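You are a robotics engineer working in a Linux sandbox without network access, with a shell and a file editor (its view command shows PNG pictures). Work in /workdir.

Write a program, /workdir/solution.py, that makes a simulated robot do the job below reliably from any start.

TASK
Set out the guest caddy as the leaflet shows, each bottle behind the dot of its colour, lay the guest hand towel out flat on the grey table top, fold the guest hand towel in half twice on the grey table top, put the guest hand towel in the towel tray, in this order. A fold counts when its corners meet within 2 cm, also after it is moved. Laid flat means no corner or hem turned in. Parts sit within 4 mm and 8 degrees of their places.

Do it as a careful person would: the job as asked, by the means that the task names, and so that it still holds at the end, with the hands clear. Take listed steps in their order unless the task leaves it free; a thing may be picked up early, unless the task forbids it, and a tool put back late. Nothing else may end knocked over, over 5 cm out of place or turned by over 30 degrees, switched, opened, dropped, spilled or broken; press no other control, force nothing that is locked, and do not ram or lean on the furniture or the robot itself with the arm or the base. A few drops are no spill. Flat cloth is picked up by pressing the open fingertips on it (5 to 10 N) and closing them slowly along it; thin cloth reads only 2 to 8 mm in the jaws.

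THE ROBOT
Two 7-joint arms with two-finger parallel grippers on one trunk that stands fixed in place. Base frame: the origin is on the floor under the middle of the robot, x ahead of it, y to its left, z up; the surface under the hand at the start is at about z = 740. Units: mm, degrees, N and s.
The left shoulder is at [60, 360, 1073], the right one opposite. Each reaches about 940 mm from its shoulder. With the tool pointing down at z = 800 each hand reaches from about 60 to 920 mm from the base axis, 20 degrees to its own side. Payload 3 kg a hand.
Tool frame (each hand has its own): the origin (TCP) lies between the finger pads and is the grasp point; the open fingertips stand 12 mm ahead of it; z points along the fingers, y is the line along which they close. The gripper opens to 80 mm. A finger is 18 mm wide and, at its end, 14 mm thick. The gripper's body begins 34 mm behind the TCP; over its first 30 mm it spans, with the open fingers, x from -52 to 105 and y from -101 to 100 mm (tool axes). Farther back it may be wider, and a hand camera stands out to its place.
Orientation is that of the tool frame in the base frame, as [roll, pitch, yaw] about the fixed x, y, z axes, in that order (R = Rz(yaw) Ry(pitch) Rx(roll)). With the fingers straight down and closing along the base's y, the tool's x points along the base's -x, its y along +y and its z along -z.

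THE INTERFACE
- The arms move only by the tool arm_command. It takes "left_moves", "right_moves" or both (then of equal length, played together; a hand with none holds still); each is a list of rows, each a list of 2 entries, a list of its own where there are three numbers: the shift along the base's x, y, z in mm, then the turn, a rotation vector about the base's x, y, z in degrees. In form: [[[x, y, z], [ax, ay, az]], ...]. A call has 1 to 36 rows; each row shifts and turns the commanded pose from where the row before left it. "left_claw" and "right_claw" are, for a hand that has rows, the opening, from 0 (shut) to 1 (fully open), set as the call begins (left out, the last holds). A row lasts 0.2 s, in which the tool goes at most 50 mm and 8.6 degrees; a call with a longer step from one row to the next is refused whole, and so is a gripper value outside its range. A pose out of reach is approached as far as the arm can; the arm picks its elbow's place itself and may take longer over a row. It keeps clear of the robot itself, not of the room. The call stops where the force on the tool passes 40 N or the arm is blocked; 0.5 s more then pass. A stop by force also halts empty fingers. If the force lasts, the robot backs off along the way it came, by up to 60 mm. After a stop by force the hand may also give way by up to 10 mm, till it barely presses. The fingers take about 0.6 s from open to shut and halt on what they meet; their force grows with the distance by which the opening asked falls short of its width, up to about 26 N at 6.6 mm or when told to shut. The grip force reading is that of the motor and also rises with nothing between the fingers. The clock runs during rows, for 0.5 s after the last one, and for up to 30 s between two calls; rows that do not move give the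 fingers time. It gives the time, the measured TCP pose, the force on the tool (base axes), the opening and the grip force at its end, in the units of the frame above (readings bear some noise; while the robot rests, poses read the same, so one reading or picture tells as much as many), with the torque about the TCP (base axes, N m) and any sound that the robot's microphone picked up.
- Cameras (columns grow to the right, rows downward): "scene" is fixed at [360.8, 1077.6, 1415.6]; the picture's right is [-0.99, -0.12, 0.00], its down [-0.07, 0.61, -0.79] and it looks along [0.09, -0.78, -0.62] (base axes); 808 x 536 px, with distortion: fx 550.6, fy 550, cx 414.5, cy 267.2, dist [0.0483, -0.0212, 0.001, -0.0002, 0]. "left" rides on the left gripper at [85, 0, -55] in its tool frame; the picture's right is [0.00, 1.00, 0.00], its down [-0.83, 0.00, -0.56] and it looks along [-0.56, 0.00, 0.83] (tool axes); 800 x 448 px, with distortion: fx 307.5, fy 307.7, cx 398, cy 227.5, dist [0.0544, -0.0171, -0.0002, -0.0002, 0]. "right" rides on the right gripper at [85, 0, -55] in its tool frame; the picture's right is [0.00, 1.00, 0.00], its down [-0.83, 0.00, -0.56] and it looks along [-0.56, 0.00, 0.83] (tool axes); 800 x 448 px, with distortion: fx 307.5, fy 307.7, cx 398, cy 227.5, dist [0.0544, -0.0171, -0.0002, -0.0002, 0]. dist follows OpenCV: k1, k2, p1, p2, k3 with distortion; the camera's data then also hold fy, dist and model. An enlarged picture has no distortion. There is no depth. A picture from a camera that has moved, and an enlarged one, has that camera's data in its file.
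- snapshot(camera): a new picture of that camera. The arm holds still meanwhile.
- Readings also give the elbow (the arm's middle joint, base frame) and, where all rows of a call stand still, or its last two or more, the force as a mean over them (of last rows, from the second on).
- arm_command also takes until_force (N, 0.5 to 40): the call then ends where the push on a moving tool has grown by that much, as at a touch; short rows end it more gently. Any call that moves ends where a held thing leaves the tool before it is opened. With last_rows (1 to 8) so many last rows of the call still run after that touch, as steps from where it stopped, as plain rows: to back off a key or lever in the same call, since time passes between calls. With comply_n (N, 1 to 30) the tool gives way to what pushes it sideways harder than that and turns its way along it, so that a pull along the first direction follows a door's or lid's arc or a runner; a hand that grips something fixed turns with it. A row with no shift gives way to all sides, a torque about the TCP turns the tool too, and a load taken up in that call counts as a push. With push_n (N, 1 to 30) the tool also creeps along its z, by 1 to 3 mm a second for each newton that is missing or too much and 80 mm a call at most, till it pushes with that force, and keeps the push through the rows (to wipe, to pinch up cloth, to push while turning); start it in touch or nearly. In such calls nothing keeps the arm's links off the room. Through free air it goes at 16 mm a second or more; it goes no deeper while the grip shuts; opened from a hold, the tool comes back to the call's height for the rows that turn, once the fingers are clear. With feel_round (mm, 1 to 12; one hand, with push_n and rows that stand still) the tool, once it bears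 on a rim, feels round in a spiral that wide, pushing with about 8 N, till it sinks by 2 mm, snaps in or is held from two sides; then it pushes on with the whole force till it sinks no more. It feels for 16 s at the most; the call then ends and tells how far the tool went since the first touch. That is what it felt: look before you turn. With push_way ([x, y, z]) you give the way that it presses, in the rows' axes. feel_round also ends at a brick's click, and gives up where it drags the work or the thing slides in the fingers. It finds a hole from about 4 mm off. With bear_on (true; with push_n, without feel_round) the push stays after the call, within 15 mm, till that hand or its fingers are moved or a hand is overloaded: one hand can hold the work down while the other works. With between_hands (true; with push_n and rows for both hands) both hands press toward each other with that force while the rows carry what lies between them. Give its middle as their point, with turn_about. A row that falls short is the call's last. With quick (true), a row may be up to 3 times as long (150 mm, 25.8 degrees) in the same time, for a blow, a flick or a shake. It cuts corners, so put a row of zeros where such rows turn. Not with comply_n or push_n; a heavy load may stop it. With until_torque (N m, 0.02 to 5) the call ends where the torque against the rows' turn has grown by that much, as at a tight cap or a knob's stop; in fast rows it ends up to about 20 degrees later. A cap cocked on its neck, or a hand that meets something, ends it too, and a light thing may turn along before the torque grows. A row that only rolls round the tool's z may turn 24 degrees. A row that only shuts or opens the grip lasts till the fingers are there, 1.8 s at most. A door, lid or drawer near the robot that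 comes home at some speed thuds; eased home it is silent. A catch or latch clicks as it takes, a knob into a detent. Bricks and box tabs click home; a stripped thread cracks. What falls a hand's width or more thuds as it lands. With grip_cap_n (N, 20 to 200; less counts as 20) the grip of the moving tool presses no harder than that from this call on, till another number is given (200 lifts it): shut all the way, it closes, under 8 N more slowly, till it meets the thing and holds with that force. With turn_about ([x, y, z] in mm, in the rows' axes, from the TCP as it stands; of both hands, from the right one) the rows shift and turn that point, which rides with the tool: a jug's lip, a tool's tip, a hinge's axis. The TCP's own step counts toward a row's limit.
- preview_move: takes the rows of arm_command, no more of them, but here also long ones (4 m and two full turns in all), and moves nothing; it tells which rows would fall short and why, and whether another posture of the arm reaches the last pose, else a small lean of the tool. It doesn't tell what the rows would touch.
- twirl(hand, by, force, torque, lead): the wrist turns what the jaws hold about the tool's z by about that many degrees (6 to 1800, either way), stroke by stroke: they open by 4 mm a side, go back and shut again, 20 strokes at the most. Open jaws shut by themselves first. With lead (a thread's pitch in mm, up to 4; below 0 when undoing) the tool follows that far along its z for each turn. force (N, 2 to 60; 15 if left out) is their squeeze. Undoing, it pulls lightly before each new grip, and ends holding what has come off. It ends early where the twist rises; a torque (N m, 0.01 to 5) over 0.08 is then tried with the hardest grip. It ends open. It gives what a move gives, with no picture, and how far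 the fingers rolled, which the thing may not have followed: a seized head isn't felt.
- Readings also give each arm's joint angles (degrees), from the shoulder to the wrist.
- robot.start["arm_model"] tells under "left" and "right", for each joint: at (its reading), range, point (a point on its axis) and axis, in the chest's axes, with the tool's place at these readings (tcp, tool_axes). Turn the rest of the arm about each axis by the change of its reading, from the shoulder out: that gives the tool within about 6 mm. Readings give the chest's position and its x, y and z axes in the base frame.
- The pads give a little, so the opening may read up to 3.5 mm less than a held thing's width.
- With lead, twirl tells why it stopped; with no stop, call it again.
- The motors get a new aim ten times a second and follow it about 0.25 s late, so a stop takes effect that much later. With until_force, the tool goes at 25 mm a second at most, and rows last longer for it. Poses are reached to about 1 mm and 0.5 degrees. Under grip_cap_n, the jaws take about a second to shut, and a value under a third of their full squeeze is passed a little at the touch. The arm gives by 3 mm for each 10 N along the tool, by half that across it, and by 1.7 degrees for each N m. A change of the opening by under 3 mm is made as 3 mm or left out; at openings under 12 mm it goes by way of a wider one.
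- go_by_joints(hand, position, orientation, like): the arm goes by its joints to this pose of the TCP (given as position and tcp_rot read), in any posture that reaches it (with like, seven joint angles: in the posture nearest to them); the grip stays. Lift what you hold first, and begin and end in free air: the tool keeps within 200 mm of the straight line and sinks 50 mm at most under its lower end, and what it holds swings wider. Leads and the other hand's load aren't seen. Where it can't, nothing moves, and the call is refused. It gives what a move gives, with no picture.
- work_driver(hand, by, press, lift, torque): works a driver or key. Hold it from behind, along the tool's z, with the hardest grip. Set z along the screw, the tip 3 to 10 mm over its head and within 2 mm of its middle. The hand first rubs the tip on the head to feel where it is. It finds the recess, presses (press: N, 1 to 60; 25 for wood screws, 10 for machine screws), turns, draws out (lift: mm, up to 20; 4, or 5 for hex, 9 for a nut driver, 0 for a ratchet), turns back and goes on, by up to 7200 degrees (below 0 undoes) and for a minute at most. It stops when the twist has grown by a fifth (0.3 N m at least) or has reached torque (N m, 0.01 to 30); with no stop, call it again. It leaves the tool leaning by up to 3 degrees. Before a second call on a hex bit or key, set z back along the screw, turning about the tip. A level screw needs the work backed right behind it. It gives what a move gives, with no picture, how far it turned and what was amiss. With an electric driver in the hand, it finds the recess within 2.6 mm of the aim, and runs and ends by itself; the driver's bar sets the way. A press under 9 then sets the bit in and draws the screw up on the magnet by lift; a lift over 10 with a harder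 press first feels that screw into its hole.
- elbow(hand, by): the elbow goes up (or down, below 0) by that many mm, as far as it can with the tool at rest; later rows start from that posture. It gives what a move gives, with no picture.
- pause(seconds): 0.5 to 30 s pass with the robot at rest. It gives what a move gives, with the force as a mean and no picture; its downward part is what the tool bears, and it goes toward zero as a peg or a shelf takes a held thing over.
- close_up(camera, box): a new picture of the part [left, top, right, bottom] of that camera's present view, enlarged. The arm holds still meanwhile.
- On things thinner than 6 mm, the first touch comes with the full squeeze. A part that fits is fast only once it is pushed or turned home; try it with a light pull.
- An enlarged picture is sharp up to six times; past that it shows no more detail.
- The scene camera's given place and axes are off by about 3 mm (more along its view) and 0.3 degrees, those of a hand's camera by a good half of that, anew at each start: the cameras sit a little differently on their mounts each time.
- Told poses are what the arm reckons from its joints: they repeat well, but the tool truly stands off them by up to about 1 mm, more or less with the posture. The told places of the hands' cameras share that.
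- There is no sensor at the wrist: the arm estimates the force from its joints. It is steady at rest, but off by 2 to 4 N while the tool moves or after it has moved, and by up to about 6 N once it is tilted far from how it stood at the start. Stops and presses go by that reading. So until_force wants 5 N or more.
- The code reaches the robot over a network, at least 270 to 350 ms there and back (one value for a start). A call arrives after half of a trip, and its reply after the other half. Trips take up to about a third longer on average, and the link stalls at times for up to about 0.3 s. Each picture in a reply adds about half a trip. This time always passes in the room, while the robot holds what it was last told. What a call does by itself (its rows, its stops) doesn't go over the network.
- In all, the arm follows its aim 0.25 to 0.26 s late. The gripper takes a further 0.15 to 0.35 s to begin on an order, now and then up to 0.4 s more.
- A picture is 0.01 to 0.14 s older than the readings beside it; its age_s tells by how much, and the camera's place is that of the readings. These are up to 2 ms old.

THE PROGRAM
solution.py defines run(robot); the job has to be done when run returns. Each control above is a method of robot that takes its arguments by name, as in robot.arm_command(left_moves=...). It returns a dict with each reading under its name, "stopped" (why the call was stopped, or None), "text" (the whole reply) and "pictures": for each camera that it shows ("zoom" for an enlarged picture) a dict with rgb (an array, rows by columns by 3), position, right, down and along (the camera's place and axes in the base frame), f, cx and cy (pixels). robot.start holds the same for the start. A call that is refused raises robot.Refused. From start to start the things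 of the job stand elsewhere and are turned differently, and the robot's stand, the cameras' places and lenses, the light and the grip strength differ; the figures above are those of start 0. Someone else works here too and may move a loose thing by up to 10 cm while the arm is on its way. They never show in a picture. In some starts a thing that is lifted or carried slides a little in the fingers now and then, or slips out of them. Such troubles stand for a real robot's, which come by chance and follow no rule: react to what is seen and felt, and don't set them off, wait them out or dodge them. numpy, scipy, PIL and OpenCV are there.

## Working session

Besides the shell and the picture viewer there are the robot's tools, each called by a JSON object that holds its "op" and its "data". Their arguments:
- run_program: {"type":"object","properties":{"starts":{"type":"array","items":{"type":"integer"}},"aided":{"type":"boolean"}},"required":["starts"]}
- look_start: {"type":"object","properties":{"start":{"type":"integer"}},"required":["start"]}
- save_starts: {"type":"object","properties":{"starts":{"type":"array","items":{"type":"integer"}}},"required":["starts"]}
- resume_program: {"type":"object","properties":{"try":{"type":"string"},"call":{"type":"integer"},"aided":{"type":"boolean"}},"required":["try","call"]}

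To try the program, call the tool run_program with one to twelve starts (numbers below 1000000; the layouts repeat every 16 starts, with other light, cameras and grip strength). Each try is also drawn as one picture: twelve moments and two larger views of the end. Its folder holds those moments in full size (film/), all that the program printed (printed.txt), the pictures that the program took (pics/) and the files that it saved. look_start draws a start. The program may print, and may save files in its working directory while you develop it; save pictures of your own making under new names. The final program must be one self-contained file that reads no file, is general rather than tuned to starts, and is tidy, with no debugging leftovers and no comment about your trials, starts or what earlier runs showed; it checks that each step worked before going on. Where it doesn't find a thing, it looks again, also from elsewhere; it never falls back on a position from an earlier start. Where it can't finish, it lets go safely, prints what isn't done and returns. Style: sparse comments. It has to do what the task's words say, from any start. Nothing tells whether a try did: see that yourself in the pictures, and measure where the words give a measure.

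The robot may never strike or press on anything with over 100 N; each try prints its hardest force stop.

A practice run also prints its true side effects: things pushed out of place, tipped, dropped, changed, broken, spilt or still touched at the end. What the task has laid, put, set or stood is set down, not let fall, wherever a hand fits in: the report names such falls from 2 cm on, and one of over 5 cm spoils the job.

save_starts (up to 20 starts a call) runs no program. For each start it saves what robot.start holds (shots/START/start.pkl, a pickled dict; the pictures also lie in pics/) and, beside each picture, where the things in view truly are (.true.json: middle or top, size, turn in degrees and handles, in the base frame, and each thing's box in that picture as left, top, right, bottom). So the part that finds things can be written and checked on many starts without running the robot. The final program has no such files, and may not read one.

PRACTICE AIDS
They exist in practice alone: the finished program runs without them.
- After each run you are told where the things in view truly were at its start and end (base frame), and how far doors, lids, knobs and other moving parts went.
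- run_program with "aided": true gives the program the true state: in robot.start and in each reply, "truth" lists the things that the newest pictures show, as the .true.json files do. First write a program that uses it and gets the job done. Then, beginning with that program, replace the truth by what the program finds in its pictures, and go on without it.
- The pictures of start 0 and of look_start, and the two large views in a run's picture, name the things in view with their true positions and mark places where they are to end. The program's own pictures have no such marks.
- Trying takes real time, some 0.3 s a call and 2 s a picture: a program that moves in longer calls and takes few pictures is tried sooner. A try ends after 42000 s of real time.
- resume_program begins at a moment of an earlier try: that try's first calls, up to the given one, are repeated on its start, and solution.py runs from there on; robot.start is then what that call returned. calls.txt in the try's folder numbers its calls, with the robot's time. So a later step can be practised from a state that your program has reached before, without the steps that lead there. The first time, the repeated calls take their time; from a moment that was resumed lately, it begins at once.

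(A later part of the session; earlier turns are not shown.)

```bash
cd /workdir; grep -H -E "ERR1|ERR2|INSP|TRAY|DONE|GIVEUP|CRASH|L4/1" runs/034_start*/log.txt | sed 's/runs.034_start//; s/.log.txt//; s/ redone/ r/' | cut -c1-135
```

```text
144:75 183.9 ERR1 0 [-4, 8, 5] [4, 15, 5] 26.3
144:157 399.1 ERR1 1 [-7, 11, 7] [7, 18, 7] 15.9
144:216 519.3 ERR1 0 [-10, 14, 6] [21, 25, -3] 31.5
144:263 625.1 ERR1 1 [-2, 8, 5] [10, 20, 18] 12.0
144:GIVEUP time
145:50 112.5 ERR1 0 [-48, 9, 25] [-41, 13, 16] 62.7
145:95 211.6 ERR1 0 [-57, 13, 17] [-36, 12, 17] 64.4
145:GIVEUP time
146:52 127.5 ERR1 1 [3, 1, 5] [0, 7, 6] 6.3
146:83 195.1 INSP table [9, 25] [[3, 1, 8], [-2, 17, 26], [-5, -1, 30]] 18 [209, 161, 206, 144] low [-2, 11] [3, 9]
146:92 211.4 pinch -> True  L4/1 d44 gap[5.1] [([17.2, 18.2], 3)] pitch[0] at[[556, 185]] 
146:99 224.1 INSP table [2, 22] [[3, 1, 8], [-4, 17, 26], [1, -1, 20]] 19 [209, 160, 207, 147]
146:108 240.4 pinch -> True  L4/1 d44 gap[5.1] [([16.8, 17.8], 3)] pitch[0] at[[566, 193]] 
146:115 252.9 INSP table [2, 23] [[3, 1, 8], [-4, 17, 25], [5, -3, 19]] 22 [208, 160, 205, 148]
146:124 268.5 pinch -> True  L4/1 d44 gap[4.8] [([17.1, 18.5], 2)] pitch[0] at[[569, 202]] 
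146:131 280.7 INSP table [2, 18] [[3, 2, 8], [-4, 18, 24], [6, 3, 20]] 18 [207, 159, 208, 147]
146:131 280.7 ERR2 True 16.9 [[3, 2, 8], [-4, 18, 24], [6, 3, 20]] 18 r 0
146:156 330.0 INSP tray [-2, 23] [[6, -6, 15], [-3, 14, 27], [9, -9, 22]] 26 [212, 161, 205, 151]
146:165 346.4 pinch -> True  L4/1 d44 gap[7.0] [([23.6, 24.4], 1)] pitch[0] at[[662, 405]] 
146:172 359.2 INSP tray [0, 22] [[6, -6, 15], [-2, 15, 27], [5, -8, 37]] 24 [212, 159, 210, 151]
146:181 375.7 pinch -> True  L4/1 d44 gap[5.0] [([24.0, 24.8], 1)] pitch[0] at[[660, 404]] 
146:188 388.3 INSP tray [1, 26] [[6, -6, 15], [-3, 16, 26], [4, -8, 24]] 26 [211, 161, 202, 152]
146:197 405.6 pinch -> True  L4/1 d44 gap[5.1] [([23.0, 23.8], 4)] pitch[0] at[[659, 402]] 
146:204 418.6 INSP tray [-3, 24] [[5, -4, 14], [-5, 19, 26], [7, -6, 31]] 27 [210, 160, 204, 152]
146:213 435.7 pinch -> True  L4/1 d44 gap[5.0] [([23.6, 24.4], 1)] pitch[0] at[[661, 406]] 
146:220 448.4 INSP tray [-2, 26] [[6, -5, 15], [-4, 17, 26], [8, -8, 36]] 28 [210, 159, 201, 152]
146:229 464.6 pinch -> True  L4/1 d44 gap[5.1] [([23.3, 24.1], 2)] pitch[0] at[[660, 406]] 
146:236 477.2 INSP tray [-4, 23] [[5, -5, 14], [-4, 17, 26], [8, -6, 34]] 27 [209, 149, 213, 152]
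146:236 477.2 TRAY False 22.4 [[5, -5, 14], [-4, 17, 26], [8, -6, 34]] 27 r 0
146:240 484.8 INSP tray [-3, 24] [[5, -5, 14], [-4, 17, 26], [8, -6, 34]] 27 [215, 165, 214, 158]
146:249 500.9 pinch -> True  L4/1 d44 gap[4.8] [([23.2, 23.0], 1)] pitch[0] at[[660, 409]] 
146:GIVEUP time
148:404 829.1 ERR1 1 [14, 5, 14] [26, 11, 20] 14.1
148:CRASH [1])
149:266 524.8 ERR1 0 [-3, 9, 11] [19, 14, 5] 31.8
149:312 632.4 ERR1 0 [-8, 10, 14] [29, 19, 1] 36.8
149:360 744.5 ERR1 0 [-1, 4, 17] [9, 13, 8] 26.5
149:CRASH [1])
150:59 137.8 ERR1 1 [-3, 11, 1] [11, 16, 15] 13.9
150:90 205.6 INSP table [14, 20] [[-3, 12, 6], [3, 14, 17], [-6, -3, 28]] 19 [205, 159, 206, 145] low [2, 10] [5, 6]
150:99 221.9 pinch -> True  L4/1 d44 gap[4.0] [([17.7, 18.7], 2)] pitch[0] at[[596, 142]] 
150:106 234.5 INSP table [9, 18] [[-3, 12, 6], [3, 15, 17], [1, -3, 34]] 18 [207, 158, 208, 146]
150:115 250.7 pinch -> True  L4/1 d44 gap[4.8] [([17.6, 18.6], 1)] pitch[0] at[[605, 148]] 
150:122 263.3 INSP table [2, 26] [[-4, 12, 6], [2, 15, 16], [5, -4, 36]] 19 [206, 160, 216, 147]
150:131 279.8 pinch -> True  L4/1 d44 gap[4.6] [([17.4, 18.2], 2)] pitch[0] at[[614, 148]] 
150:138 293.2 INSP table [2, 59] [[-5, 11, 6], [-1, 14, 15], [6, -18, 49]] 33 [206, 160, 208, 148]
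150:138 293.2 ERR2 False 58.5 [[-5, 11, 6], [-1, 14, 15], [6, -18, 49]] 33 r 0
150:142 299.3 INSP table [8, 62] [[-5, 11, 6], [-1, 14, 15], [6, -18, 49]] 33 [215, 169, 217, 155]
150:151 318.6 pinch -> True  L4/1 d44 gap[5.0] [([18.4, 18.4], 5)] pitch[0] at[[611, 126]] 
150:240 559.0 ERR1 1 [2, 8, 8] [-1, 10, 17] 6.3
150:270 626.8 INSP table [12, 26] [[3, 8, 9], [-6, 22, 15], [-5, 0, 23]] 23 [209, 164, 207, 143] low [0, 16] [2, 10]
150:279 645.2 pinch -> True  L4/1 d44 gap[3.4] [([18.0, 19.0], 3)] pitch[0] at[[575, 152]] 
150:286 661.8 INSP table [4, 18] [[2, 8, 9], [-8, 20, 15], [2, 5, 24]] 22 [211, 159, 210, 148]
150:286 661.8 ERR2 True 17.6 [[2, 8, 9], [-8, 20, 15], [2, 5, 24]] 22 r 1
150:GIVEUP time
151:55 130.1 ERR1 0 [-53, 7, 24] [-39, 5, 15] 45.8
151:GIVEUP time
153:51 119.2 ERR1 1 [2, 10, 8] [2, 10, 15] 11.0
153:81 185.6 INSP table [7, 18] [[1, 10, 8], [-2, 17, 18], [-3, -1, 26]] 18 [206, 159, 205, 145] low [-2, 17] [4, 1]
153:81 185.6 ERR2 False 20.3 [[1, 10, 8], [-2, 17, 18], [-3, -1, 26]] 18 r 0
153:85 191.9 INSP table [8, 19] [[1, 10, 8], [-2, 17, 18], [-3, -1, 26]] 18 [214, 167, 214, 151]
153:94 210.4 pinch -> True  L4/1 d44 gap[3.6] [([17.4, 17.0], 3)] pitch[0] at[[528, 162]] 
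153:144 337.1 ERR1 0 [-2, 11, 15] [34, 24, 1] 40.7
153:192 440.8 ERR1 1 [-4, 14, 12] [3, 16, 11] 18.0
153:222 508.5 INSP table [17, 23] [[-3, 15, 6], [-3, 24, 11], [-18, 2, 34]] 27 [203, 165, 205, 148] low [2, 19] [-4, 7]
153:222 508.5 ERR2 False 22.4 [[-3, 15, 6], [-3, 24, 11], [-18, 2, 34]] 27 r 2
153:226 515.1 INSP table [17, 22] [[-3, 15, 6], [-3, 24, 11], [-18, 2, 34]] 27 [213, 173, 214, 155]
153:235 533.8 pinch -> True  L4/1 d44 gap[3.3] [([17.0, 16.6], 2)] pitch[0] at[[533, 164]] 
153:306 722.7 ERR1 0 [-5, 11, 16] [18, 12, 9] 23.8
153:GIVEUP time
154:57 126.2 ERR1 0 [-3, 9, 7] [7, 17, 5] 20.5
154:105 228.0 ERR1 0 [-1, 10, 7] [16, 16, 0] 29.4
154:151 327.2 ERR1 0 [2, 7, 7] [28, 22, 3] 34.8
154:197 428.4 ERR1 0 [-7, 10, 7] [17, 13, 6] 24.5
154:243 528.8 ERR1 1 [-1, 5, 7] [8, 8, 4] 12.9
154:273 601.5 INSP table [6, 21] [[-1, 5, 9], [1, 9, 18], [-2, -11, 27]] 20 [207, 156, 205, 144] low [-2, 11] [7, -2]
154:282 617.9 pinch -> True  L4/1 d44 gap[3.5] [([17.3, 18.5], 4)] pitch[0] at[[648, 149]] 
154:289 631.8 INSP table [3, 21] [[-2, 5, 9], [1, 8, 18], [1, -11, 26]] 19 [207, 155, 208, 145]
154:298 648.5 pinch -> True  L4/1 d44 gap[3.2] [([18.0, 19.0], 2)] pitch[0] at[[655, 155]] 
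154:305 662.2 INSP table [3, 21] [[-2, 6, 9], [0, 7, 18], [3, -11, 27]] 18 [206, 156, 208, 146]
154:314 679.1 pinch -> True  L4/1 d44 gap[3.2] [([17.8, 18.8], 3)] pitch[0] at[[659, 162]] 
154:321 692.6 INSP table [2, 22] [[-2, 4, 9], [0, 6, 19], [5, -12, 27]] 19 [207, 155, 209, 145]
154:330 709.9 pinch -> True  L4/1 d44 gap[3.2] [([17.5, 18.5], 2)] pitch[0] at[[660, 168]] 
154:GIVEUP time
155:55 130.8 ERR1 1 [1, 5, 5] [-7, 8, 12] 9.0
155:87 211.0 INSP table [8, 19] [[1, 5, 8], [-8, 9, 18], [-4, -9, 28]] 18 [206, 155, 208, 145] low [0, 6] [3, 3]
155:96 230.4 pinch -> True  L4/1 d44 gap[5.2] [([17.6, 18.6], 3)] pitch[0] at[[555, 95]] 
155:106 265.7 INSP table [2, 21] [[1, 4, 8], [-7, 8, 17], [1, -12, 23]] 22 [209, 152, 211, 148]
155:115 286.1 pinch -> True  L4/1 d44 gap[5.6] [([17.6, 18.4], 1)] pitch[0] at[[563, 86]] 
155:125 320.9 INSP table [2, 23] [[1, 5, 8], [-9, 8, 16], [7, -13, 14]] 26 [209, 155, 207, 149]
155:134 341.1 pinch -> True  L4/1 d44 gap[5.0] [([17.8, 18.8], 2)] pitch[0] at[[565, 105]] 
155:141 357.5 INSP table [2, 20] [[1, 5, 8], [-8, 9, 15], [10, -11, 16]] 27 [209, 153, 212, 148]
155:141 357.5 ERR2 True 19.5 [[1, 5, 8], [-8, 9, 15], [10, -11, 16]] 27 r 0
155:167 409.1 INSP tray [2, 26] [[3, 1, 15], [-8, 9, 21], [11, -19, 19]] 34 [212, 156, 205, 149]
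155:176 426.4 pinch -> True  L4/1 d44 gap[5.0] [([24.0, 24.8], 1)] pitch[0] at[[663, 280]] 
155:183 439.7 INSP tray [1, 23] [[3, 0, 15], [-8, 8, 20], [12, -16, 21]] 31 [212, 154, 206, 151]
155:192 456.7 pinch -> True  L4/1 d44 gap[5.2] [([23.2, 24.2], 2)] pitch[0] at[[666, 276]] 
155:199 469.8 INSP tray [-2, 26] [[3, 0, 15], [-8, 9, 20], [13, -21, 20]] 37 [211, 154, 200, 151]
155:208 485.8 pinch -> True  L4/1 d44 gap[5.2] [([22.9, 24.3], 2)] pitch[0] at[[665, 269]] 
155:215 499.1 INSP tray [1, 26] [[3, 1, 15], [-8, 9, 20], [7, -17, 20]] 31 [211, 154, 206, 152]
155:224 516.2 pinch -> True  L4/1 d44 gap[5.2] [([23.4, 24.6], 3)] pitch[0] at[[660, 269]] 
155:231 529.8 INSP tray [0, 30] [[3, 0, 15], [-10, 10, 20], [5, -21, 19]] 34 [211, 156, 206, 152]
155:240 546.2 pinch -> True  L4/1 d44 gap[5.2] [([23.6, 24.6], 2)] pitch[0] at[[661, 270]] 
155:247 559.6 INSP tray [1, 26] [[3, 0, 15], [-10, 11, 20], [1, -16, 20]] 29 [210, 155, 199, 152]
155:247 559.6 TRAY False 25.1 [[3, 0, 15], [-10, 11, 20], [1, -16, 20]] 29 r 0
155:251 567.0 INSP tray [61, 29] [[3, 0, 15], [-10, 11, 20], [1, -16, 20]] 29 [216, 161, 214, 157]
155:260 585.3 pinch -> True  L4/1 d44 gap[5.6] [([23.3, 22.9], 2)] pitch[0] at[[603, 296]] 
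155:GIVEUP time
158:CRASH l.draw_aside()
159:352 744.9 ERR1 1 [4, 12, 6] [11, 17, 17] 15.6
159:382 810.2 INSP table [11, 23] [[3, 12, 9], [10, 16, 14], [4, -9, 37]] 26 [206, 158, 209, 145] low [4, 16] [8, 0]
159:391 829.4 pinch -> True  L4/1 d44 gap[4.8] [([17.3, 18.1], 3)] pitch[0] at[[525, 157]] 
159:CRASH    ~~~~~~~~~~~~~~^^^^^^^^^^^^^^^^^^^^^^
159:    LOW[0]=low; r=_sq(T,o,low); log(SPY.n,SPY.t,'TRAY' if T.in_tray(o.middle) else 'ERR2',r<20,round(r,1) if r<99 else None,*state(
```

```bash
cd /workdir; ls runs | tail -15; wc -l src/*.py; cat src/g_towel.py
```

```text
032_start155
032_start158
032_start159
034_start144
034_start145
034_start146
034_start148
034_start149
034_start150
034_start151
034_start153
034_start154
034_start155
034_start158
034_start159
   310 src/a_base.py
   315 src/b_sight.py
   202 src/c_things.py
   146 src/d_bench.py
   423 src/e_caddy.py
   128 src/f_outline.py
   722 src/g_towel.py
    28 src/h_main.py
  2274 total


# ---------------------------------------------------------------- holding cloth

# The inner finger pins the cloth so deep from its edge. The outer one pushes the edge up against it, and by its height
# over the table takes that many of the layers. What ends up in the jaws falls flat again when they open.
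Pinch = namedtuple("Pinch", "layers taken depth gap inner outer from_side in_jaws")
SINGLE = Pinch(1, 1, 34, 41, 3.6, 1.0, 18, 35)
DOUBLE = Pinch(2, 2, 56, 62, 7.2, 0.3, 15, 49)
PACKET = Pinch(4, 4, 66, 73, 14.4, -0.5, 0, 49)
TOP_LAYER = Pinch(2, 1, 48, 55, 9.0, 8.7, 28, 40)
TOP_CORNER = Pinch(4, 1, 44, 50, 18.4, 19.6, 20, 40)
ARM_GIVE = 1.8
AHEAD = vec(1, 0)


def together(*steps):
    return {hand: [step[hand] for step in steps] for hand in steps[0]}


def raised(poses, z):
    return {hand: moved(pose, z=z) for hand, pose in poses.items()}


def tips_of(pose):
    return carry(frame_of(pose), (0, 0, FINGERTIP))


def wrist_gap(poses):
    wrists, tips = (np.subtract(*[carry(frame_of(pose), (0, 0, z)) for pose in poses.values()]) for z in (-207, 0))
    return min(norm(wrists) - 30 * abs(tips[0]) / norm(tips), norm(tips) + 110)


def elbow_room(poses):
    """0 where two hands have room beside each other, infinite where they would meet."""
    gap = wrist_gap(poses) if len(poses) > 1 else math.inf
    return max(0, 256 - gap) if gap > 205 else math.inf


def eased(poses, line=None):
    """The same fingertips, with the hands leaning as far as their reach needs: along the line, if one is given."""
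    choices = []
    for hand, pose in poses.items():
        tips, best = tips_of(pose), []
        sideways = left_of(way(pose[3]))
        for toward in (sideways, way(azimuth(hand, tips))) if line is None else (line,):
            options = [(angle, tips_at(tips[:2], tips[2], pose[3], pose[4:] + angle * toward)) for angle in range(-68, 69, 4)]
            best.append(min(((min(strain(hand, p), 100 + abs(stretch(hand, p) - 450)) + 0.35 * abs(angle)
                              + 20 * max(0, TABLE + 12 - p[2] - (PALM @ axes(p)[2]).min()), p)
                             for angle, p in options), key=cost_of))
        choices.append(best)
    options = [(sum(cost for cost, _ in choice), dict(zip(poses, (pose for _, pose in choice))))
               for choice in itertools.product(*choices)]
    return min(options, key=lambda option: option[0] + min(elbow_room(option[1]), 200))[1]


def deeper(pinch, misses):
    more = min(4 * misses, 8, 80 - pinch.gap)
    return pinch._replace(depth=pinch.depth + more, gap=pinch.gap + more, in_jaws=pinch.in_jaws + 0.7 * more)


def facing(corners):
    """For each hand, the way along the hem toward the other."""
    return {hand: unit(corners[OTHER[hand]] - corners[hand]) for hand in corners}


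def across(corners, toward):
    normal = left_of(facing(corners)["left"])
    return normal * np.sign(normal @ toward)


def midway(corners):
    return np.mean(list(corners.values()), 0)


def on_hem(hand, spot, along, inward, z, pitch=0.0, roll=0.0):
    """Fingers astride a line along the hem, with the camera outward."""
    return tips_at(spot, z, easy_yaw(hand, spot, heading(along)), pitch * along + roll * inward)


def slope_of(pinch):
    return (pinch.inner - pinch.outer) / (pinch.gap + 14)


def pinching(hand, corner, along, inward, pinch, pitch):
    spot = corner + pinch.from_side * along + (pinch.depth - pinch.gap / 2) * inward
    z = TABLE + 0.3 + pinch.inner - slope_of(pinch) * pinch.gap / 2 + 0.157 * abs(pitch)
    return on_hem(hand, spot, along, inward, z, pitch, math.degrees(slope_of(pinch)))


def inward_of(pose, pinch):
    closing = left_of(way(pose[3]))
    return closing * np.sign(closing @ pose[4:] * slope_of(pinch))


def respaced(corners, span):
    """Corners so far apart; of two that lie one behind the other, the far one stays."""
    along, excess = facing(corners), norm(np.subtract(*corners.values())) - span
    return {hand: corner + along[hand] * excess * (1 + along[hand][0]) / 2 for hand, corner in corners.items()}


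def abreast(hands, half, middle, z, onward=AHEAD):
    """Poses that hold a hem so high, square to the way onward."""
    return eased({hand: tips_at(middle + half * SIDE[hand] * left_of(onward), TABLE + z, heading(onward) - 90 * SIDE[hand])
                  for hand in hands})


def swing(start, goal):
    """Steps from one hold to another in which the hands turn round their middle, and rise early."""
    ends = [{hand: tips_of(pose) for hand, pose in poses.items()} for poses in (start, goal)]
    steps = []
    for share in (0.25, 0.5, 0.75):
        step, middle = {}, np.average([midway(end) for end in ends], 0, (1 - share, share))
        for hand in start:
            first, last = (end[hand][:2] - midway(end)[:2] for end in ends)
            angle = heading(last) + (1 - share) * wrap(heading(first) - heading(last))
            xy = middle[:2] + np.interp(share, (0, 1), (norm(first), norm(last))) * way(angle)
            z = np.interp(math.sqrt(share), (0, 1), [end[hand][2] for end in ends])
            step[hand] = tips_at(xy, z, np.interp(share, (0, 1), (start[hand][3], goal[hand][3])))
        steps.append(eased(step))
    return steps + [goal]


def trailing(hands, half, origin, onward, length, spare=0):
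    """Steps from where the towel hangs free to where its held hem lies at the origin, and the rest onward from it.
    The free end lands nearer by the spare length, which piles up under the hands."""
    path = np.array([(length + 44, length + 14)] * 5 + [(length + 4, length - 16), (0.815 * length, 0.85 * length),
                                                         (0.45 * length, 0.44 * length), (60, 48), (SINGLE.in_jaws, 10)])
    if spare:
        path = np.maximum(path - (spare, 0), (75, 45))
    return [abreast(hands, half, origin + far * onward, z, onward) for far, z in path]


def clear_of(blocks, poses):
    """The same poses, raised as far as the hands need."""
    return next((higher for higher in (raised(poses, z) for z in range(0, 160, 12))
                 if all(crowding(pose, 30, blocks) < math.inf for pose in higher.values())), raised(poses, 160))


def level_quad(near, depth):
    return near + np.array([(depth, -0.5), (depth, 0.5), (0, 0.5), (0, -0.5)]) * (1, WIDTH)


# ---------------------------------------------------------------- the towel

Stroke = namedtuple("Stroke", "cost starts targets pitches picks drops")
FOLDED_LENGTH, FOLDED_WIDTH = 207.0, 153.0
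SHAPES = ((LENGTH, WIDTH, 16), (FOLDED_LENGTH, WIDTH, 24), (FOLDED_LENGTH, FOLDED_WIDTH, 36))
TRAY_FLOOR, TRAY_ROOM = TABLE + 6, vec(138, 103)
# In the second fold the upper layer takes the shorter way round, so the first one sets it a little aside.
SET_ASIDE, MEET, TUG = 7.0, 20.0, 1.0


class Towel:
    def __init__(self, bench):
        self.bench, self.arms, self.eyes = bench, bench.arms, bench.eyes
        self.where = bench.caddy[:2, 3] + (-70, 380)
        self.near = self.far = self.sideways = None
        self.misses = self.slides = self.peels = self.idle = self.redone = 0
        self.hint, self.shunned = ([], 0), []
        self.hem_end, self.packet = 0.0, False
        self.set_aside, self.apart = SET_ASIDE, [math.inf] * 3

    # ---- seeing

    def look(self, layers=1):
        """The whole outline, from above."""
        best = None
        for distance, shift in ((560, 0), (560, 0), (620, 0), (620, 250), (620, -250)):
            view = self.bench.look_at(self.where + (-15, shift), distance - 50 * layers)
            self.bench.spot_tray([view])
            outline = Outline(view, layers)
            if outline.area:
                best, self.where = outline, outline.middle
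                if outline.seen.mean() > (0.995 if distance < 600 else 0.9):
                    break
        if best is None:
            raise GiveUp("the towel isn't found")
        return best

    def sight(self, corners, outward, layers, within):
        """Each hand's camera finds its corner anew; None if one doesn't."""
        along, found = facing(corners), {}
        for hand, corner in corners.items():
            outline = Outline(self.eyes.look(hand), layers)
            found[hand] = outline.square_corner(corner, heading(outward - along[hand]), within)
        return None if any(corner is None for corner in found.values()) else found

    # ---- planning

    def stroke(self, starts, targets, pinch, blocks):
        """The best lean of each hand along the hem for taking these corners to those."""
        onward, rated = unit(midway(targets) - midway(starts)), {}
        for hand in HANDS:
            along, ahead, rated[hand] = facing(starts)[hand], facing(targets)[hand], []
            for pitch in range(-30, 31, 6):
                poses = [pinching(hand, starts[hand], along, across(starts, onward), pinch, pitch),
                         on_hem(hand, targets[hand] + pinch.from_side * ahead - pinch.in_jaws * onward, ahead, onward,
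                                TABLE + 6 + 12 * pinch.taken, pitch)]
                cost = sum(strain(hand, pose) for pose in poses) + 0.3 * abs(pitch) + 0.4 * max(0, 24 * along[0] - pitch) * (along[0] > 0.7)
                if cost < math.inf:
                    rated[hand].append((cost + sum(crowding(moved(pose, z=2), pinch.gap, blocks) for pose in poses), pitch, *poses))
        options = [Stroke(math.inf, starts, targets, None, None, None)]
        for pair in itertools.product(*rated.values()):
            costs, pitches, picks, drops = (dict(zip(HANDS, values)) for values in zip(*pair))
            options.append(Stroke(sum(costs.values()) + elbow_room(picks), starts, targets, pitches, picks, drops))
        return min(options, key=cost_of)

    def first_strokes(self, quad, far, blocks):
        targets = {hand: far + (0, WIDTH / 2 * SIDE[hand]) for hand in HANDS}
        return [self.stroke({"left": quad[2], "right": quad[3]}, targets, SINGLE, blocks)]

    def second_strokes(self, quad, sideways, blocks):
        order = (0, 1) if sideways > 0 else (1, 0)
        return sorted((self.stroke(*({far: quad[a], OTHER[far]: quad[3 - a]} for a in order), DOUBLE, blocks)
                       for far in HANDS), key=cost_of)

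    def choose_site(self):
        """Where the near hem is to lie when the towel is spread, where the far one when it is folded,
        and toward which side the second fold goes."""
        blocks, edge, rated = self.bench.blocks(), self.bench.edge, []
        area = lattice((0, LENGTH), (-WIDTH / 2, WIDTH / 2), step=12)
        area = area[np.abs((area - (LENGTH / 2, 0)) / (LENGTH, WIDTH)).max(1) > 0.49]
        for near in lattice((edge + 12, edge + 132), self.bench.caddy[1, 3] + (270, 550), step=8):
            clear = np.array([block.beside(area + near).min() for block in blocks])
            folded = min(norm(near + (9, 135 * SIDE[hand]) - SHOULDER[hand][:2]) for hand in HANDS)
            far = max(norm(near + (LENGTH, 135 * SIDE[hand]) - SHOULDER[hand][:2]) for hand in HANDS)
            rated.append((np.sum((40 - clear).clip(0) ** 2) / 16 + max(0, edge + 34 - near[0]) ** 2 / 8
                          + max(0, 325 - folded) ** 2 / 25 + max(0, far - 790) ** 2 / 400
                          + sum(4 * max(0, 24 - norm(near - old)) for old in self.shunned), near))
        for _, self.near in sorted(rated, key=cost_of)[:40]:
            if self.first_strokes(level_quad(self.near, LENGTH), self.near + (280, 0), blocks)[0].cost < math.inf:
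                break
        rated = []
        for shift in lattice((200, 320), (-40, 40), step=40):
            far = self.near + shift
            clear = min(block.beside(area * (0.6, 1) + far - (FOLDED_LENGTH + 20, 0)).min() for block in blocks)
            cost = (self.first_strokes(level_quad(self.near, LENGTH), far, blocks)[0].cost + max(0, 45 - clear) ** 2 / 12
                    + 0.3 * abs(shift[1]) + 0.03 * abs(far[0] - 580))
            half = level_quad(far - (FOLDED_LENGTH, 0), FOLDED_LENGTH)
            rated += [(cost + stroke.cost - 4 * sideways, far, sideways, stroke)
                      for sideways in (1, -1) for stroke in self.second_strokes(half, sideways, blocks)]
        rated.sort(key=cost_of)
        _, self.far, self.sideways, _ = next((option for option in rated if option[0] < math.inf
                                              and self.approach(option[3].picks, option[3].drops)), rated[0])
        self.shunned.append(self.near)

    def grips(self, hand, corner, sense, pinch, blocks):
        """(cost, pose) for the ways to pinch the hem that leaves a corner anticlockwise (1) or clockwise (-1)."""
        hem, found = heading(corner.inward) - sense * corner.angle / 2, []
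        side = pinch.from_side + np.clip(pinch.depth / math.tan(math.radians(min(corner.angle, 90))), 0, 16)
        for skew, pitch in itertools.product((0, -14, 16, -26, 32), range(-36, 37, 6)):
            if pitch == -36 and found and min(map(cost_of, found)) < 15 + abs(skew):
                break
            along = way(hem - sense * skew)
            at = corner.at + (side - 0.5 * skew) * way(hem) - pinch.from_side * along
            pose = pinching(hand, at, along, sense * left_of(along), pinch, pitch)
            cost = strain(hand, pose) + 0.3 * abs(pitch) + abs(skew) if tips_of(pose)[0] > self.bench.edge + 8 else math.inf
            if cost < math.inf and (crowded := crowding(moved(pose, z=2), pinch.gap, blocks)) < 15:
                found.append((cost + crowded, pose))
        return found

    def hem_grips(self, first, second, pinch):
        """Poses of both hands for pinching the ends of a hem, the best first, then some with more room between them."""
        blocks, found = self.bench.blocks(), []
        for hand in HANDS:
            turning = wrap(heading((first.at - second.at) * SIDE[hand]) - 90)
            if abs(turning) > 135:
                continue
            untwisted = ([grip for grip in self.grips(h, *end, pinch, blocks) if abs(grip[1][3] + 90 * SIDE[h] - turning) < 120]
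                         for h, end in ((hand, (first, 1)), (OTHER[hand], (second, -1))))
            options = [(a + b + elbow_room({hand: p, OTHER[hand]: q}) + abs(turning) / 4, {hand: p, OTHER[hand]: q})
                       for (a, p), (b, q) in itertools.product(*untwisted)]
            while options:
                found.append(min(options, key=cost_of))
                options = [option for option in options if wrist_gap(option[1]) > wrist_gap(found[-1][1]) + 35]
        return [poses for cost, poses in sorted(found, key=cost_of)[:5] if cost < 170]
< truncated lines 303-482 >
...em[0] + weight * all(any(norm(end.at - spot) < 75 for spot in spots) for end in hem[1:])

        pinch, hems = deeper(SINGLE, self.misses), sorted(outline.hems(), key=doubt)[:8]
        if outline.is_rectangle(*SHAPES[1]) and self.peels < 2:
            pinch, hems = TOP_LAYER._replace(outer=TOP_LAYER.outer + 1 + 2 * self.peels), [(0, *outline.end_corners(self.hem_end))]
            self.peels += 1
        elif self.packet or any(outline.is_rectangle(*SHAPES[1], ahead) for ahead in (0, 90)):
            hems = []
        if self.misses > 3 or self.misses and outline.points[:, 0].min() < self.bench.edge:
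            hems = []
        for hem in hems:
            ends, second_best = hem[1:], doubt(hem) > doubt(hems[0]) + 0.7
            if second_best and outline.area < 0.7 and self.slides < 2:
                self.slides += 1
                if self.draw_in(outline, *hems[0][1:]):
                    return
            poses = next(filter(self.hover, self.hem_grips(*ends, pinch)), None)
            if poses:
                self.slides, self.hint = 0, ([end.at for end in ends], 2 * self.misses - 1)
                if not self.pinch(poses, pinch):
                    return
                doubled = max(map(self.arms.gap, HANDS)) > 4.85 + 0.7 * pinch.layers
                if doubled and pinch.layers > 1:
                    return self.release(HANDS, pinch.gap)
                self.hint, self.peels = ([], 0), self.peels * doubled
                return self.lay(poses, doubled)
        self.misses = self.slides = self.peels = 0
        self.shake_out(outline)

    # ---- folding

    def take_hem(self, stroke, pinch):
        """Looks at two corners again from above them, and pinches them; gives the distance between them."""
        inward = across(stroke.starts, midway(stroke.targets) - midway(stroke.starts))
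        corners = self.sight(stroke.starts, -inward, pinch.layers, 30)
        if not corners:
            return None
        poses = {hand: pinching(hand, corners[hand], facing(corners)[hand], inward, pinch, stroke.pitches[hand]) for hand in HANDS}
        if not self.pinch(poses, pinch):
            return None
        if min(map(self.arms.gap, HANDS)) < 2.4 * pinch.taken:
            self.misses += 1
            return self.release(HANDS, pinch.gap)
        return norm(np.subtract(*corners.values()))

    def turn_over(self, strokes, pinch, length, aim):
        """Carries a hem over the towel's middle; in the first fold the whole towel is drawn along to the far end of the site.
        It aims by the corners that it sees at the targets. Gives the stroke as it was done, if it was."""
        pinch = deeper(pinch, self.misses)
        stroke = next((s for s in strokes if s.cost < math.inf and self.hover(s.picks, s.drops)), None)
        span = stroke and self.take_hem(stroke, pinch)
        self.idle = 0 if span else self.idle + 1
        if not span:
            return None
        targets = stroke.targets
        onward = across(targets, midway(targets) - midway(stroke.starts))
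        flap, low = length / 2 - pinch.in_jaws, TABLE + 6 + 12 * pinch.taken

        def over(back, z):
            corners, along = aim(targets, span), facing(targets)
            poses = {hand: on_hem(hand, corners[hand] + pinch.from_side * along[hand] - back * onward, along[hand],
                                  onward, z, stroke.pitches[hand]) for hand in HANDS}
            return eased(poses, onward) if z > low + 30 else poses

        def arc(along, up):
            return over(length / 2 - along * flap, low + up * flap)

        peel = [{hand: moved(pose, 15 * onward, 40) for hand, pose in self.held(HANDS).items()}]
        peel += [over(back, TABLE + z) for back, z in ((271, 195), (211, 234), (178, 175))] if pinch.layers == 1 else [
            arc(-0.55, 0.65), arc(-0.05, 0.92)]
        for steps, within in ((peel, 70), (None, 25)):
            if not self.carry(*(steps or (arc(0.4, 0.8), arc(0.64, 0.5), arc(0.82, 0.25)))):
                return self.put_down()
            targets = self.sight(targets, onward, pinch.layers, within) or targets
            onward = across(targets, onward)
        if not self.carry(arc(0.95, 0.06), arc(1, 0), arc(1, 0), step=15):
            return self.put_down()
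        self.release(HANDS, pinch.gap + 6)
        self.where, self.hem_end, self.peels, self.packet = midway(targets) - length / 4 * onward, 0.0, 0, pinch.layers > 1
        return stroke._replace(targets=targets)

    def gauge(self, hand, target, normals, layers):
        """Along the two normals: how far the top layer's corner, and how far the outermost, lie beyond the target."""
        view = self.eyes.look(hand)
        top = top_corner(view, target, normals, layers)
        outer = Outline(view, layers).square_corner(target, heading(normals.sum(0)), 50)
        return None if top is None or outer is None else (normals @ (top - target), normals @ (outer - target))

    def allowance(self):
        """The more often the towel has been begun again, the less is asked of it."""
        return MEET + 1.5 * max(0, self.redone - 5)

    def good_enough(self, stage, apart):
        self.apart[stage] = apart
        good = apart < self.allowance()
        self.redone += not good
        return good

    def scatter(self, stroke, lead):
        """How far apart the corners lie that the first fold has brought together."""
        targets, along, seen = stroke.targets, facing(stroke.targets), {}
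        onward = across(targets, AHEAD)
        self.arms.follow(together(eased({hand: on_hem(hand, targets[hand] + 22 * along[hand] + 55 * onward, along[hand], onward,
                                                      TABLE + 135, stroke.pitches[hand]) for hand in HANDS})), gap=80)
        for hand in HANDS:
            seen[hand] = self.gauge(hand, targets[hand], np.array([onward, -along[hand]]), 2)
            if not seen[hand]:
                return math.inf
        staying, turning = seen[lead][0] + (1.5, 2), seen[OTHER[lead]][0] + (3, 0)
        self.set_aside = staying[1]
        return max(norm(staying), norm(turning) - 1)

    def first_fold(self, outline):
        lead = "left" if self.sideways > 0 else "right"

        def aim(targets, span):
            along, onward = facing(targets)[OTHER[lead]], across(targets, AHEAD)
            slack = max(3, norm(np.subtract(*targets.values())) - span)
            # A thin grip holds less of the hem.
            ahead = {hand: np.interp(self.arms.gap(hand), (3.1, 4.3), (7, 0)) for hand in HANDS}
            return {lead: targets[lead] + (SET_ASIDE - max(0, slack - 7) / 2) * along + (ahead[lead] - 3.5) * onward,
                    OTHER[lead]: targets[OTHER[lead]] + (SET_ASIDE + min(slack, 3.5 + slack / 2)) * along
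                    + ahead[OTHER[lead]] * onward}

        stroke = self.turn_over(self.first_strokes(outline.quad(), self.far, self.bench.blocks()), SINGLE, LENGTH, aim)
        return 1 if stroke and self.good_enough(0, self.scatter(stroke, lead)) else 0

    def second_fold(self, outline):
        def aim(targets, span):
            # Carrying the packet will shift its upper half toward the hem end.
            return {hand: corner - (4, 5 * self.sideways) for hand, corner in respaced(targets, span - 2).items()}

        stroke = self.turn_over(self.second_strokes(outline.quad(), self.sideways, self.bench.blocks()), DOUBLE, WIDTH, aim)
        if not stroke:
            return 1
        lowest = max(stroke.targets.values(), key=lambda corner: corner[0]) - (0, self.set_aside * self.sideways)
        return 2 if self.good_enough(1, self.square_up(self.look(4), lowest)) else 0

    # ---- the packet

    def in_tray(self, points):
        local = carry(np.linalg.inv(self.bench.tray), at_height(points, TABLE))[..., :2]
        return bool((np.abs(local) < TRAY_ROOM + 4).all())

    def floor(self, xy):
        return TRAY_FLOOR if self.in_tray(xy) else TABLE

    def ways_to_move(self, outline, middle, directions):
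        """(cost, way, pinch, steps): the hem end is pinched, lifted till the packet hangs, and trailed down."""
        quad, blocks = outline.quad(self.hem_end), self.bench.blocks(hollow=True)
        along, under = unit(quad[1] - quad[0]), self.floor(outline.middle) - TABLE
        inward, hanging, end = left_of(along), FOLDED_LENGTH - PACKET.in_jaws, FOLDED_LENGTH / 2 - PACKET.in_jaws - 8
        aside = self.sideways * (norm(quad[1] - quad[0]) / 2 - 55)
        spot = quad[:2].mean(0) + aside * along
        for hand, sense, onward in itertools.product(HANDS, (1, -1), directions):
            picks = [moved(pinching(hand, spot, sense * along, inward, PACKET, pitch), z=under) for pitch in range(-18, 19, 6)]
            cost, pick = min(((strain(hand, pose) + abs(pose[4:] @ along) + crowding(moved(pose, z=3), PACKET.gap, blocks), pose)
                              for pose in picks), key=cost_of)
            yaw = easy_yaw(hand, middle, pick[3] + heading(onward) - heading(-inward) + 4 * self.sideways)
            steps = [eased({hand: moved(pick, (back * hanging + 25) * inward, up * hanging + 35)})
                     for back, up in ((0.03, 0), (0.2, 0.5), (0.4, 1.2))]
            steps += [eased({hand: tips_at(middle + (aside - 14 * self.sideways) * left_of(onward) + (end - back * hanging) * onward,
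                                           TRAY_FLOOR + 28 + up * hanging, yaw)}, onward)
                      for back, up in ((1.05, 1.25), (1.03, 0.88), (0.82, 0.65), (0.42, 0.3), (0.18, 0.08), (0, 0))]
            cost += sum(strain(hand, step[hand]) + 0.2 * norm(step[hand][4:]) for step in steps[3:]) / 3 + 0.05 * abs(yaw - pick[3])
            yield cost + norm(steps[-1][hand][4:]), onward, {hand: pick}, steps

    def transfer(self, outline, middle, directions):
        """Moves the packet, to lie there with its hem end toward one of the directions."""
        ways = sorted(self.ways_to_move(outline, middle, directions), key=cost_of)
        onward, poses, steps = next((w[1:] for w in ways if w[0] < math.inf and self.hover(w[2], *w[3])), (None,) * 3)
        taken = poses and self.pinch(poses, PACKET)
        self.idle = 0 if taken else self.idle + 1
        if not taken:
            return False
        if not (self.carry(*steps[:4]) and self.arms.hold(poses, 3) and self.carry(*steps[4:])):
            return self.put_down()
        self.release(poses, 80)
        self.where, self.hem_end = middle, heading(onward)
        return True

    def inspect(self, outline):
        """Where the packet's top corner lies, the way from there to the outermost, and the normals of its two open sides."""
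        quad = outline.quad(self.hem_end)
        corner, onward = quad[int(self.sideways > 0)], unit(quad[0] - quad[3] + quad[1] - quad[2])
        normals = np.array([onward, self.sideways * left_of(onward)])
        rated = []
        for hand, yaw, slant in itertools.product(HANDS, range(0, 360, 30), (0, 12, 24)):
            pose = looking(vec(corner - 5 * normals.sum(0), TABLE + 20), 210, easy_yaw(hand, corner, yaw), slant)
            rated.append((strain(hand, pose) + slant + 0.1 * abs(wrap(yaw - azimuth(hand, corner))), hand, pose))
        _, hand, pose = min(rated, key=cost_of)
        self.bench.park(OTHER[hand])
        self.arms.travel(hand, pose, self.bench.headroom(), gap=80)
        seen = self.gauge(hand, corner, normals, 4)
        return seen and (corner + seen[0] @ normals, (seen[1] - seen[0]) @ normals, normals)

    def take_corner(self, outline, seen=None, lift=-1.5):
        """Pinches the packet's top corner alone; gives the hand and its pose if it holds."""
        seen = seen or self.inspect(outline)
        if not seen:
            return None
        corner, _, (onward, outward) = seen
        blocks, under, rated = self.bench.blocks(hollow=True), self.floor(corner) - TABLE, []
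        pinch = TOP_CORNER._replace(outer=TOP_CORNER.outer + lift)
        for hand, sense, pitch in itertools.product(HANDS, (1, -1), range(-24, 25, 8)):
            pose = pinching(hand, corner + (sense - 1) * pinch.from_side * onward, -sense * onward, -outward, pinch, pitch)
            pose = moved(pose, z=under)
            rated.append((strain(hand, pose) + 0.4 * abs(pitch) + crowding(moved(pose, z=2), pinch.gap, blocks, room=5), {hand: pose}))
        poses = next((poses for cost, poses in sorted(rated, key=cost_of)[:5] if cost < math.inf and self.hover(poses)), None)
        return poses if poses and self.pinch(poses, pinch) else None

    def square_up(self, outline, lowest=None):
        """How far apart the four corners lie, if need be after a tug at the top one. The lowest can't be seen."""
        lift = 0.0
        for tries in range(6):
            seen = outline.is_rectangle(*SHAPES[2], self.hem_end) and self.inspect(outline)
            if not seen:
                return math.inf
            corner, beyond, _ = seen
            overhang = 0 if tries or lowest is None else norm(corner + beyond - lowest) + 3
            if overhang > self.allowance():
                return overhang
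            apart = norm(beyond) - 1
            if apart < min(MEET, MEET - 2 + tries) or apart > 2 * MEET or tries == 5:
                return apart
            poses = self.take_corner(outline, seen, lift)
            single = poses and max(map(self.arms.gap, poses)) < 7.5
            lift += 0 if single else 2.5 if poses else -2
            if single:
                held = self.held(poses)
                self.carry(*[{hand: moved(pose, share * TUG * beyond, z) for hand, pose in held.items()}
                             for share, z in ((0, 8), (1, 8), (1, 4))], step=4)
            if poses:
                self.release(poses, TOP_CORNER.gap + 6)
            outline = self.look(4)

    def stow(self, outline):
        self.bench.find_tray()
        tray = self.bench.tray[:2]
        if not self.transfer(self.look(4), tray[:, 3], [tray[:, 0], -tray[:, 0]]):
            return 2
        outline = self.look(4)
        if not self.in_tray(outline.points):
            return 2
        return 3 if self.good_enough(2, self.square_up(outline)) else 0

    def advance(self, folds):
        """Takes the next step with a towel that should have so many folds; gives how many it has then, 3 once it is stowed."""
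        outline = self.look(2 ** folds)
        if self.idle > 3:
            self.idle = 0
            self.choose_site()
        elif outline.is_rectangle(*SHAPES[folds], self.hem_end * (folds == 2)):
            return (self.first_fold, self.second_fold, self.stow)[folds](outline)
        self.spread(outline)
        return 0

    def put_away(self):
        """True if the corners met at each stage."""
        self.choose_site()
        folds = 0
        for _ in range(60):
            folds = self.advance(folds)
            if folds == 3:
                return max(self.apart) < MEET
        raise GiveUp("the towel doesn't come out neatly folded")
```

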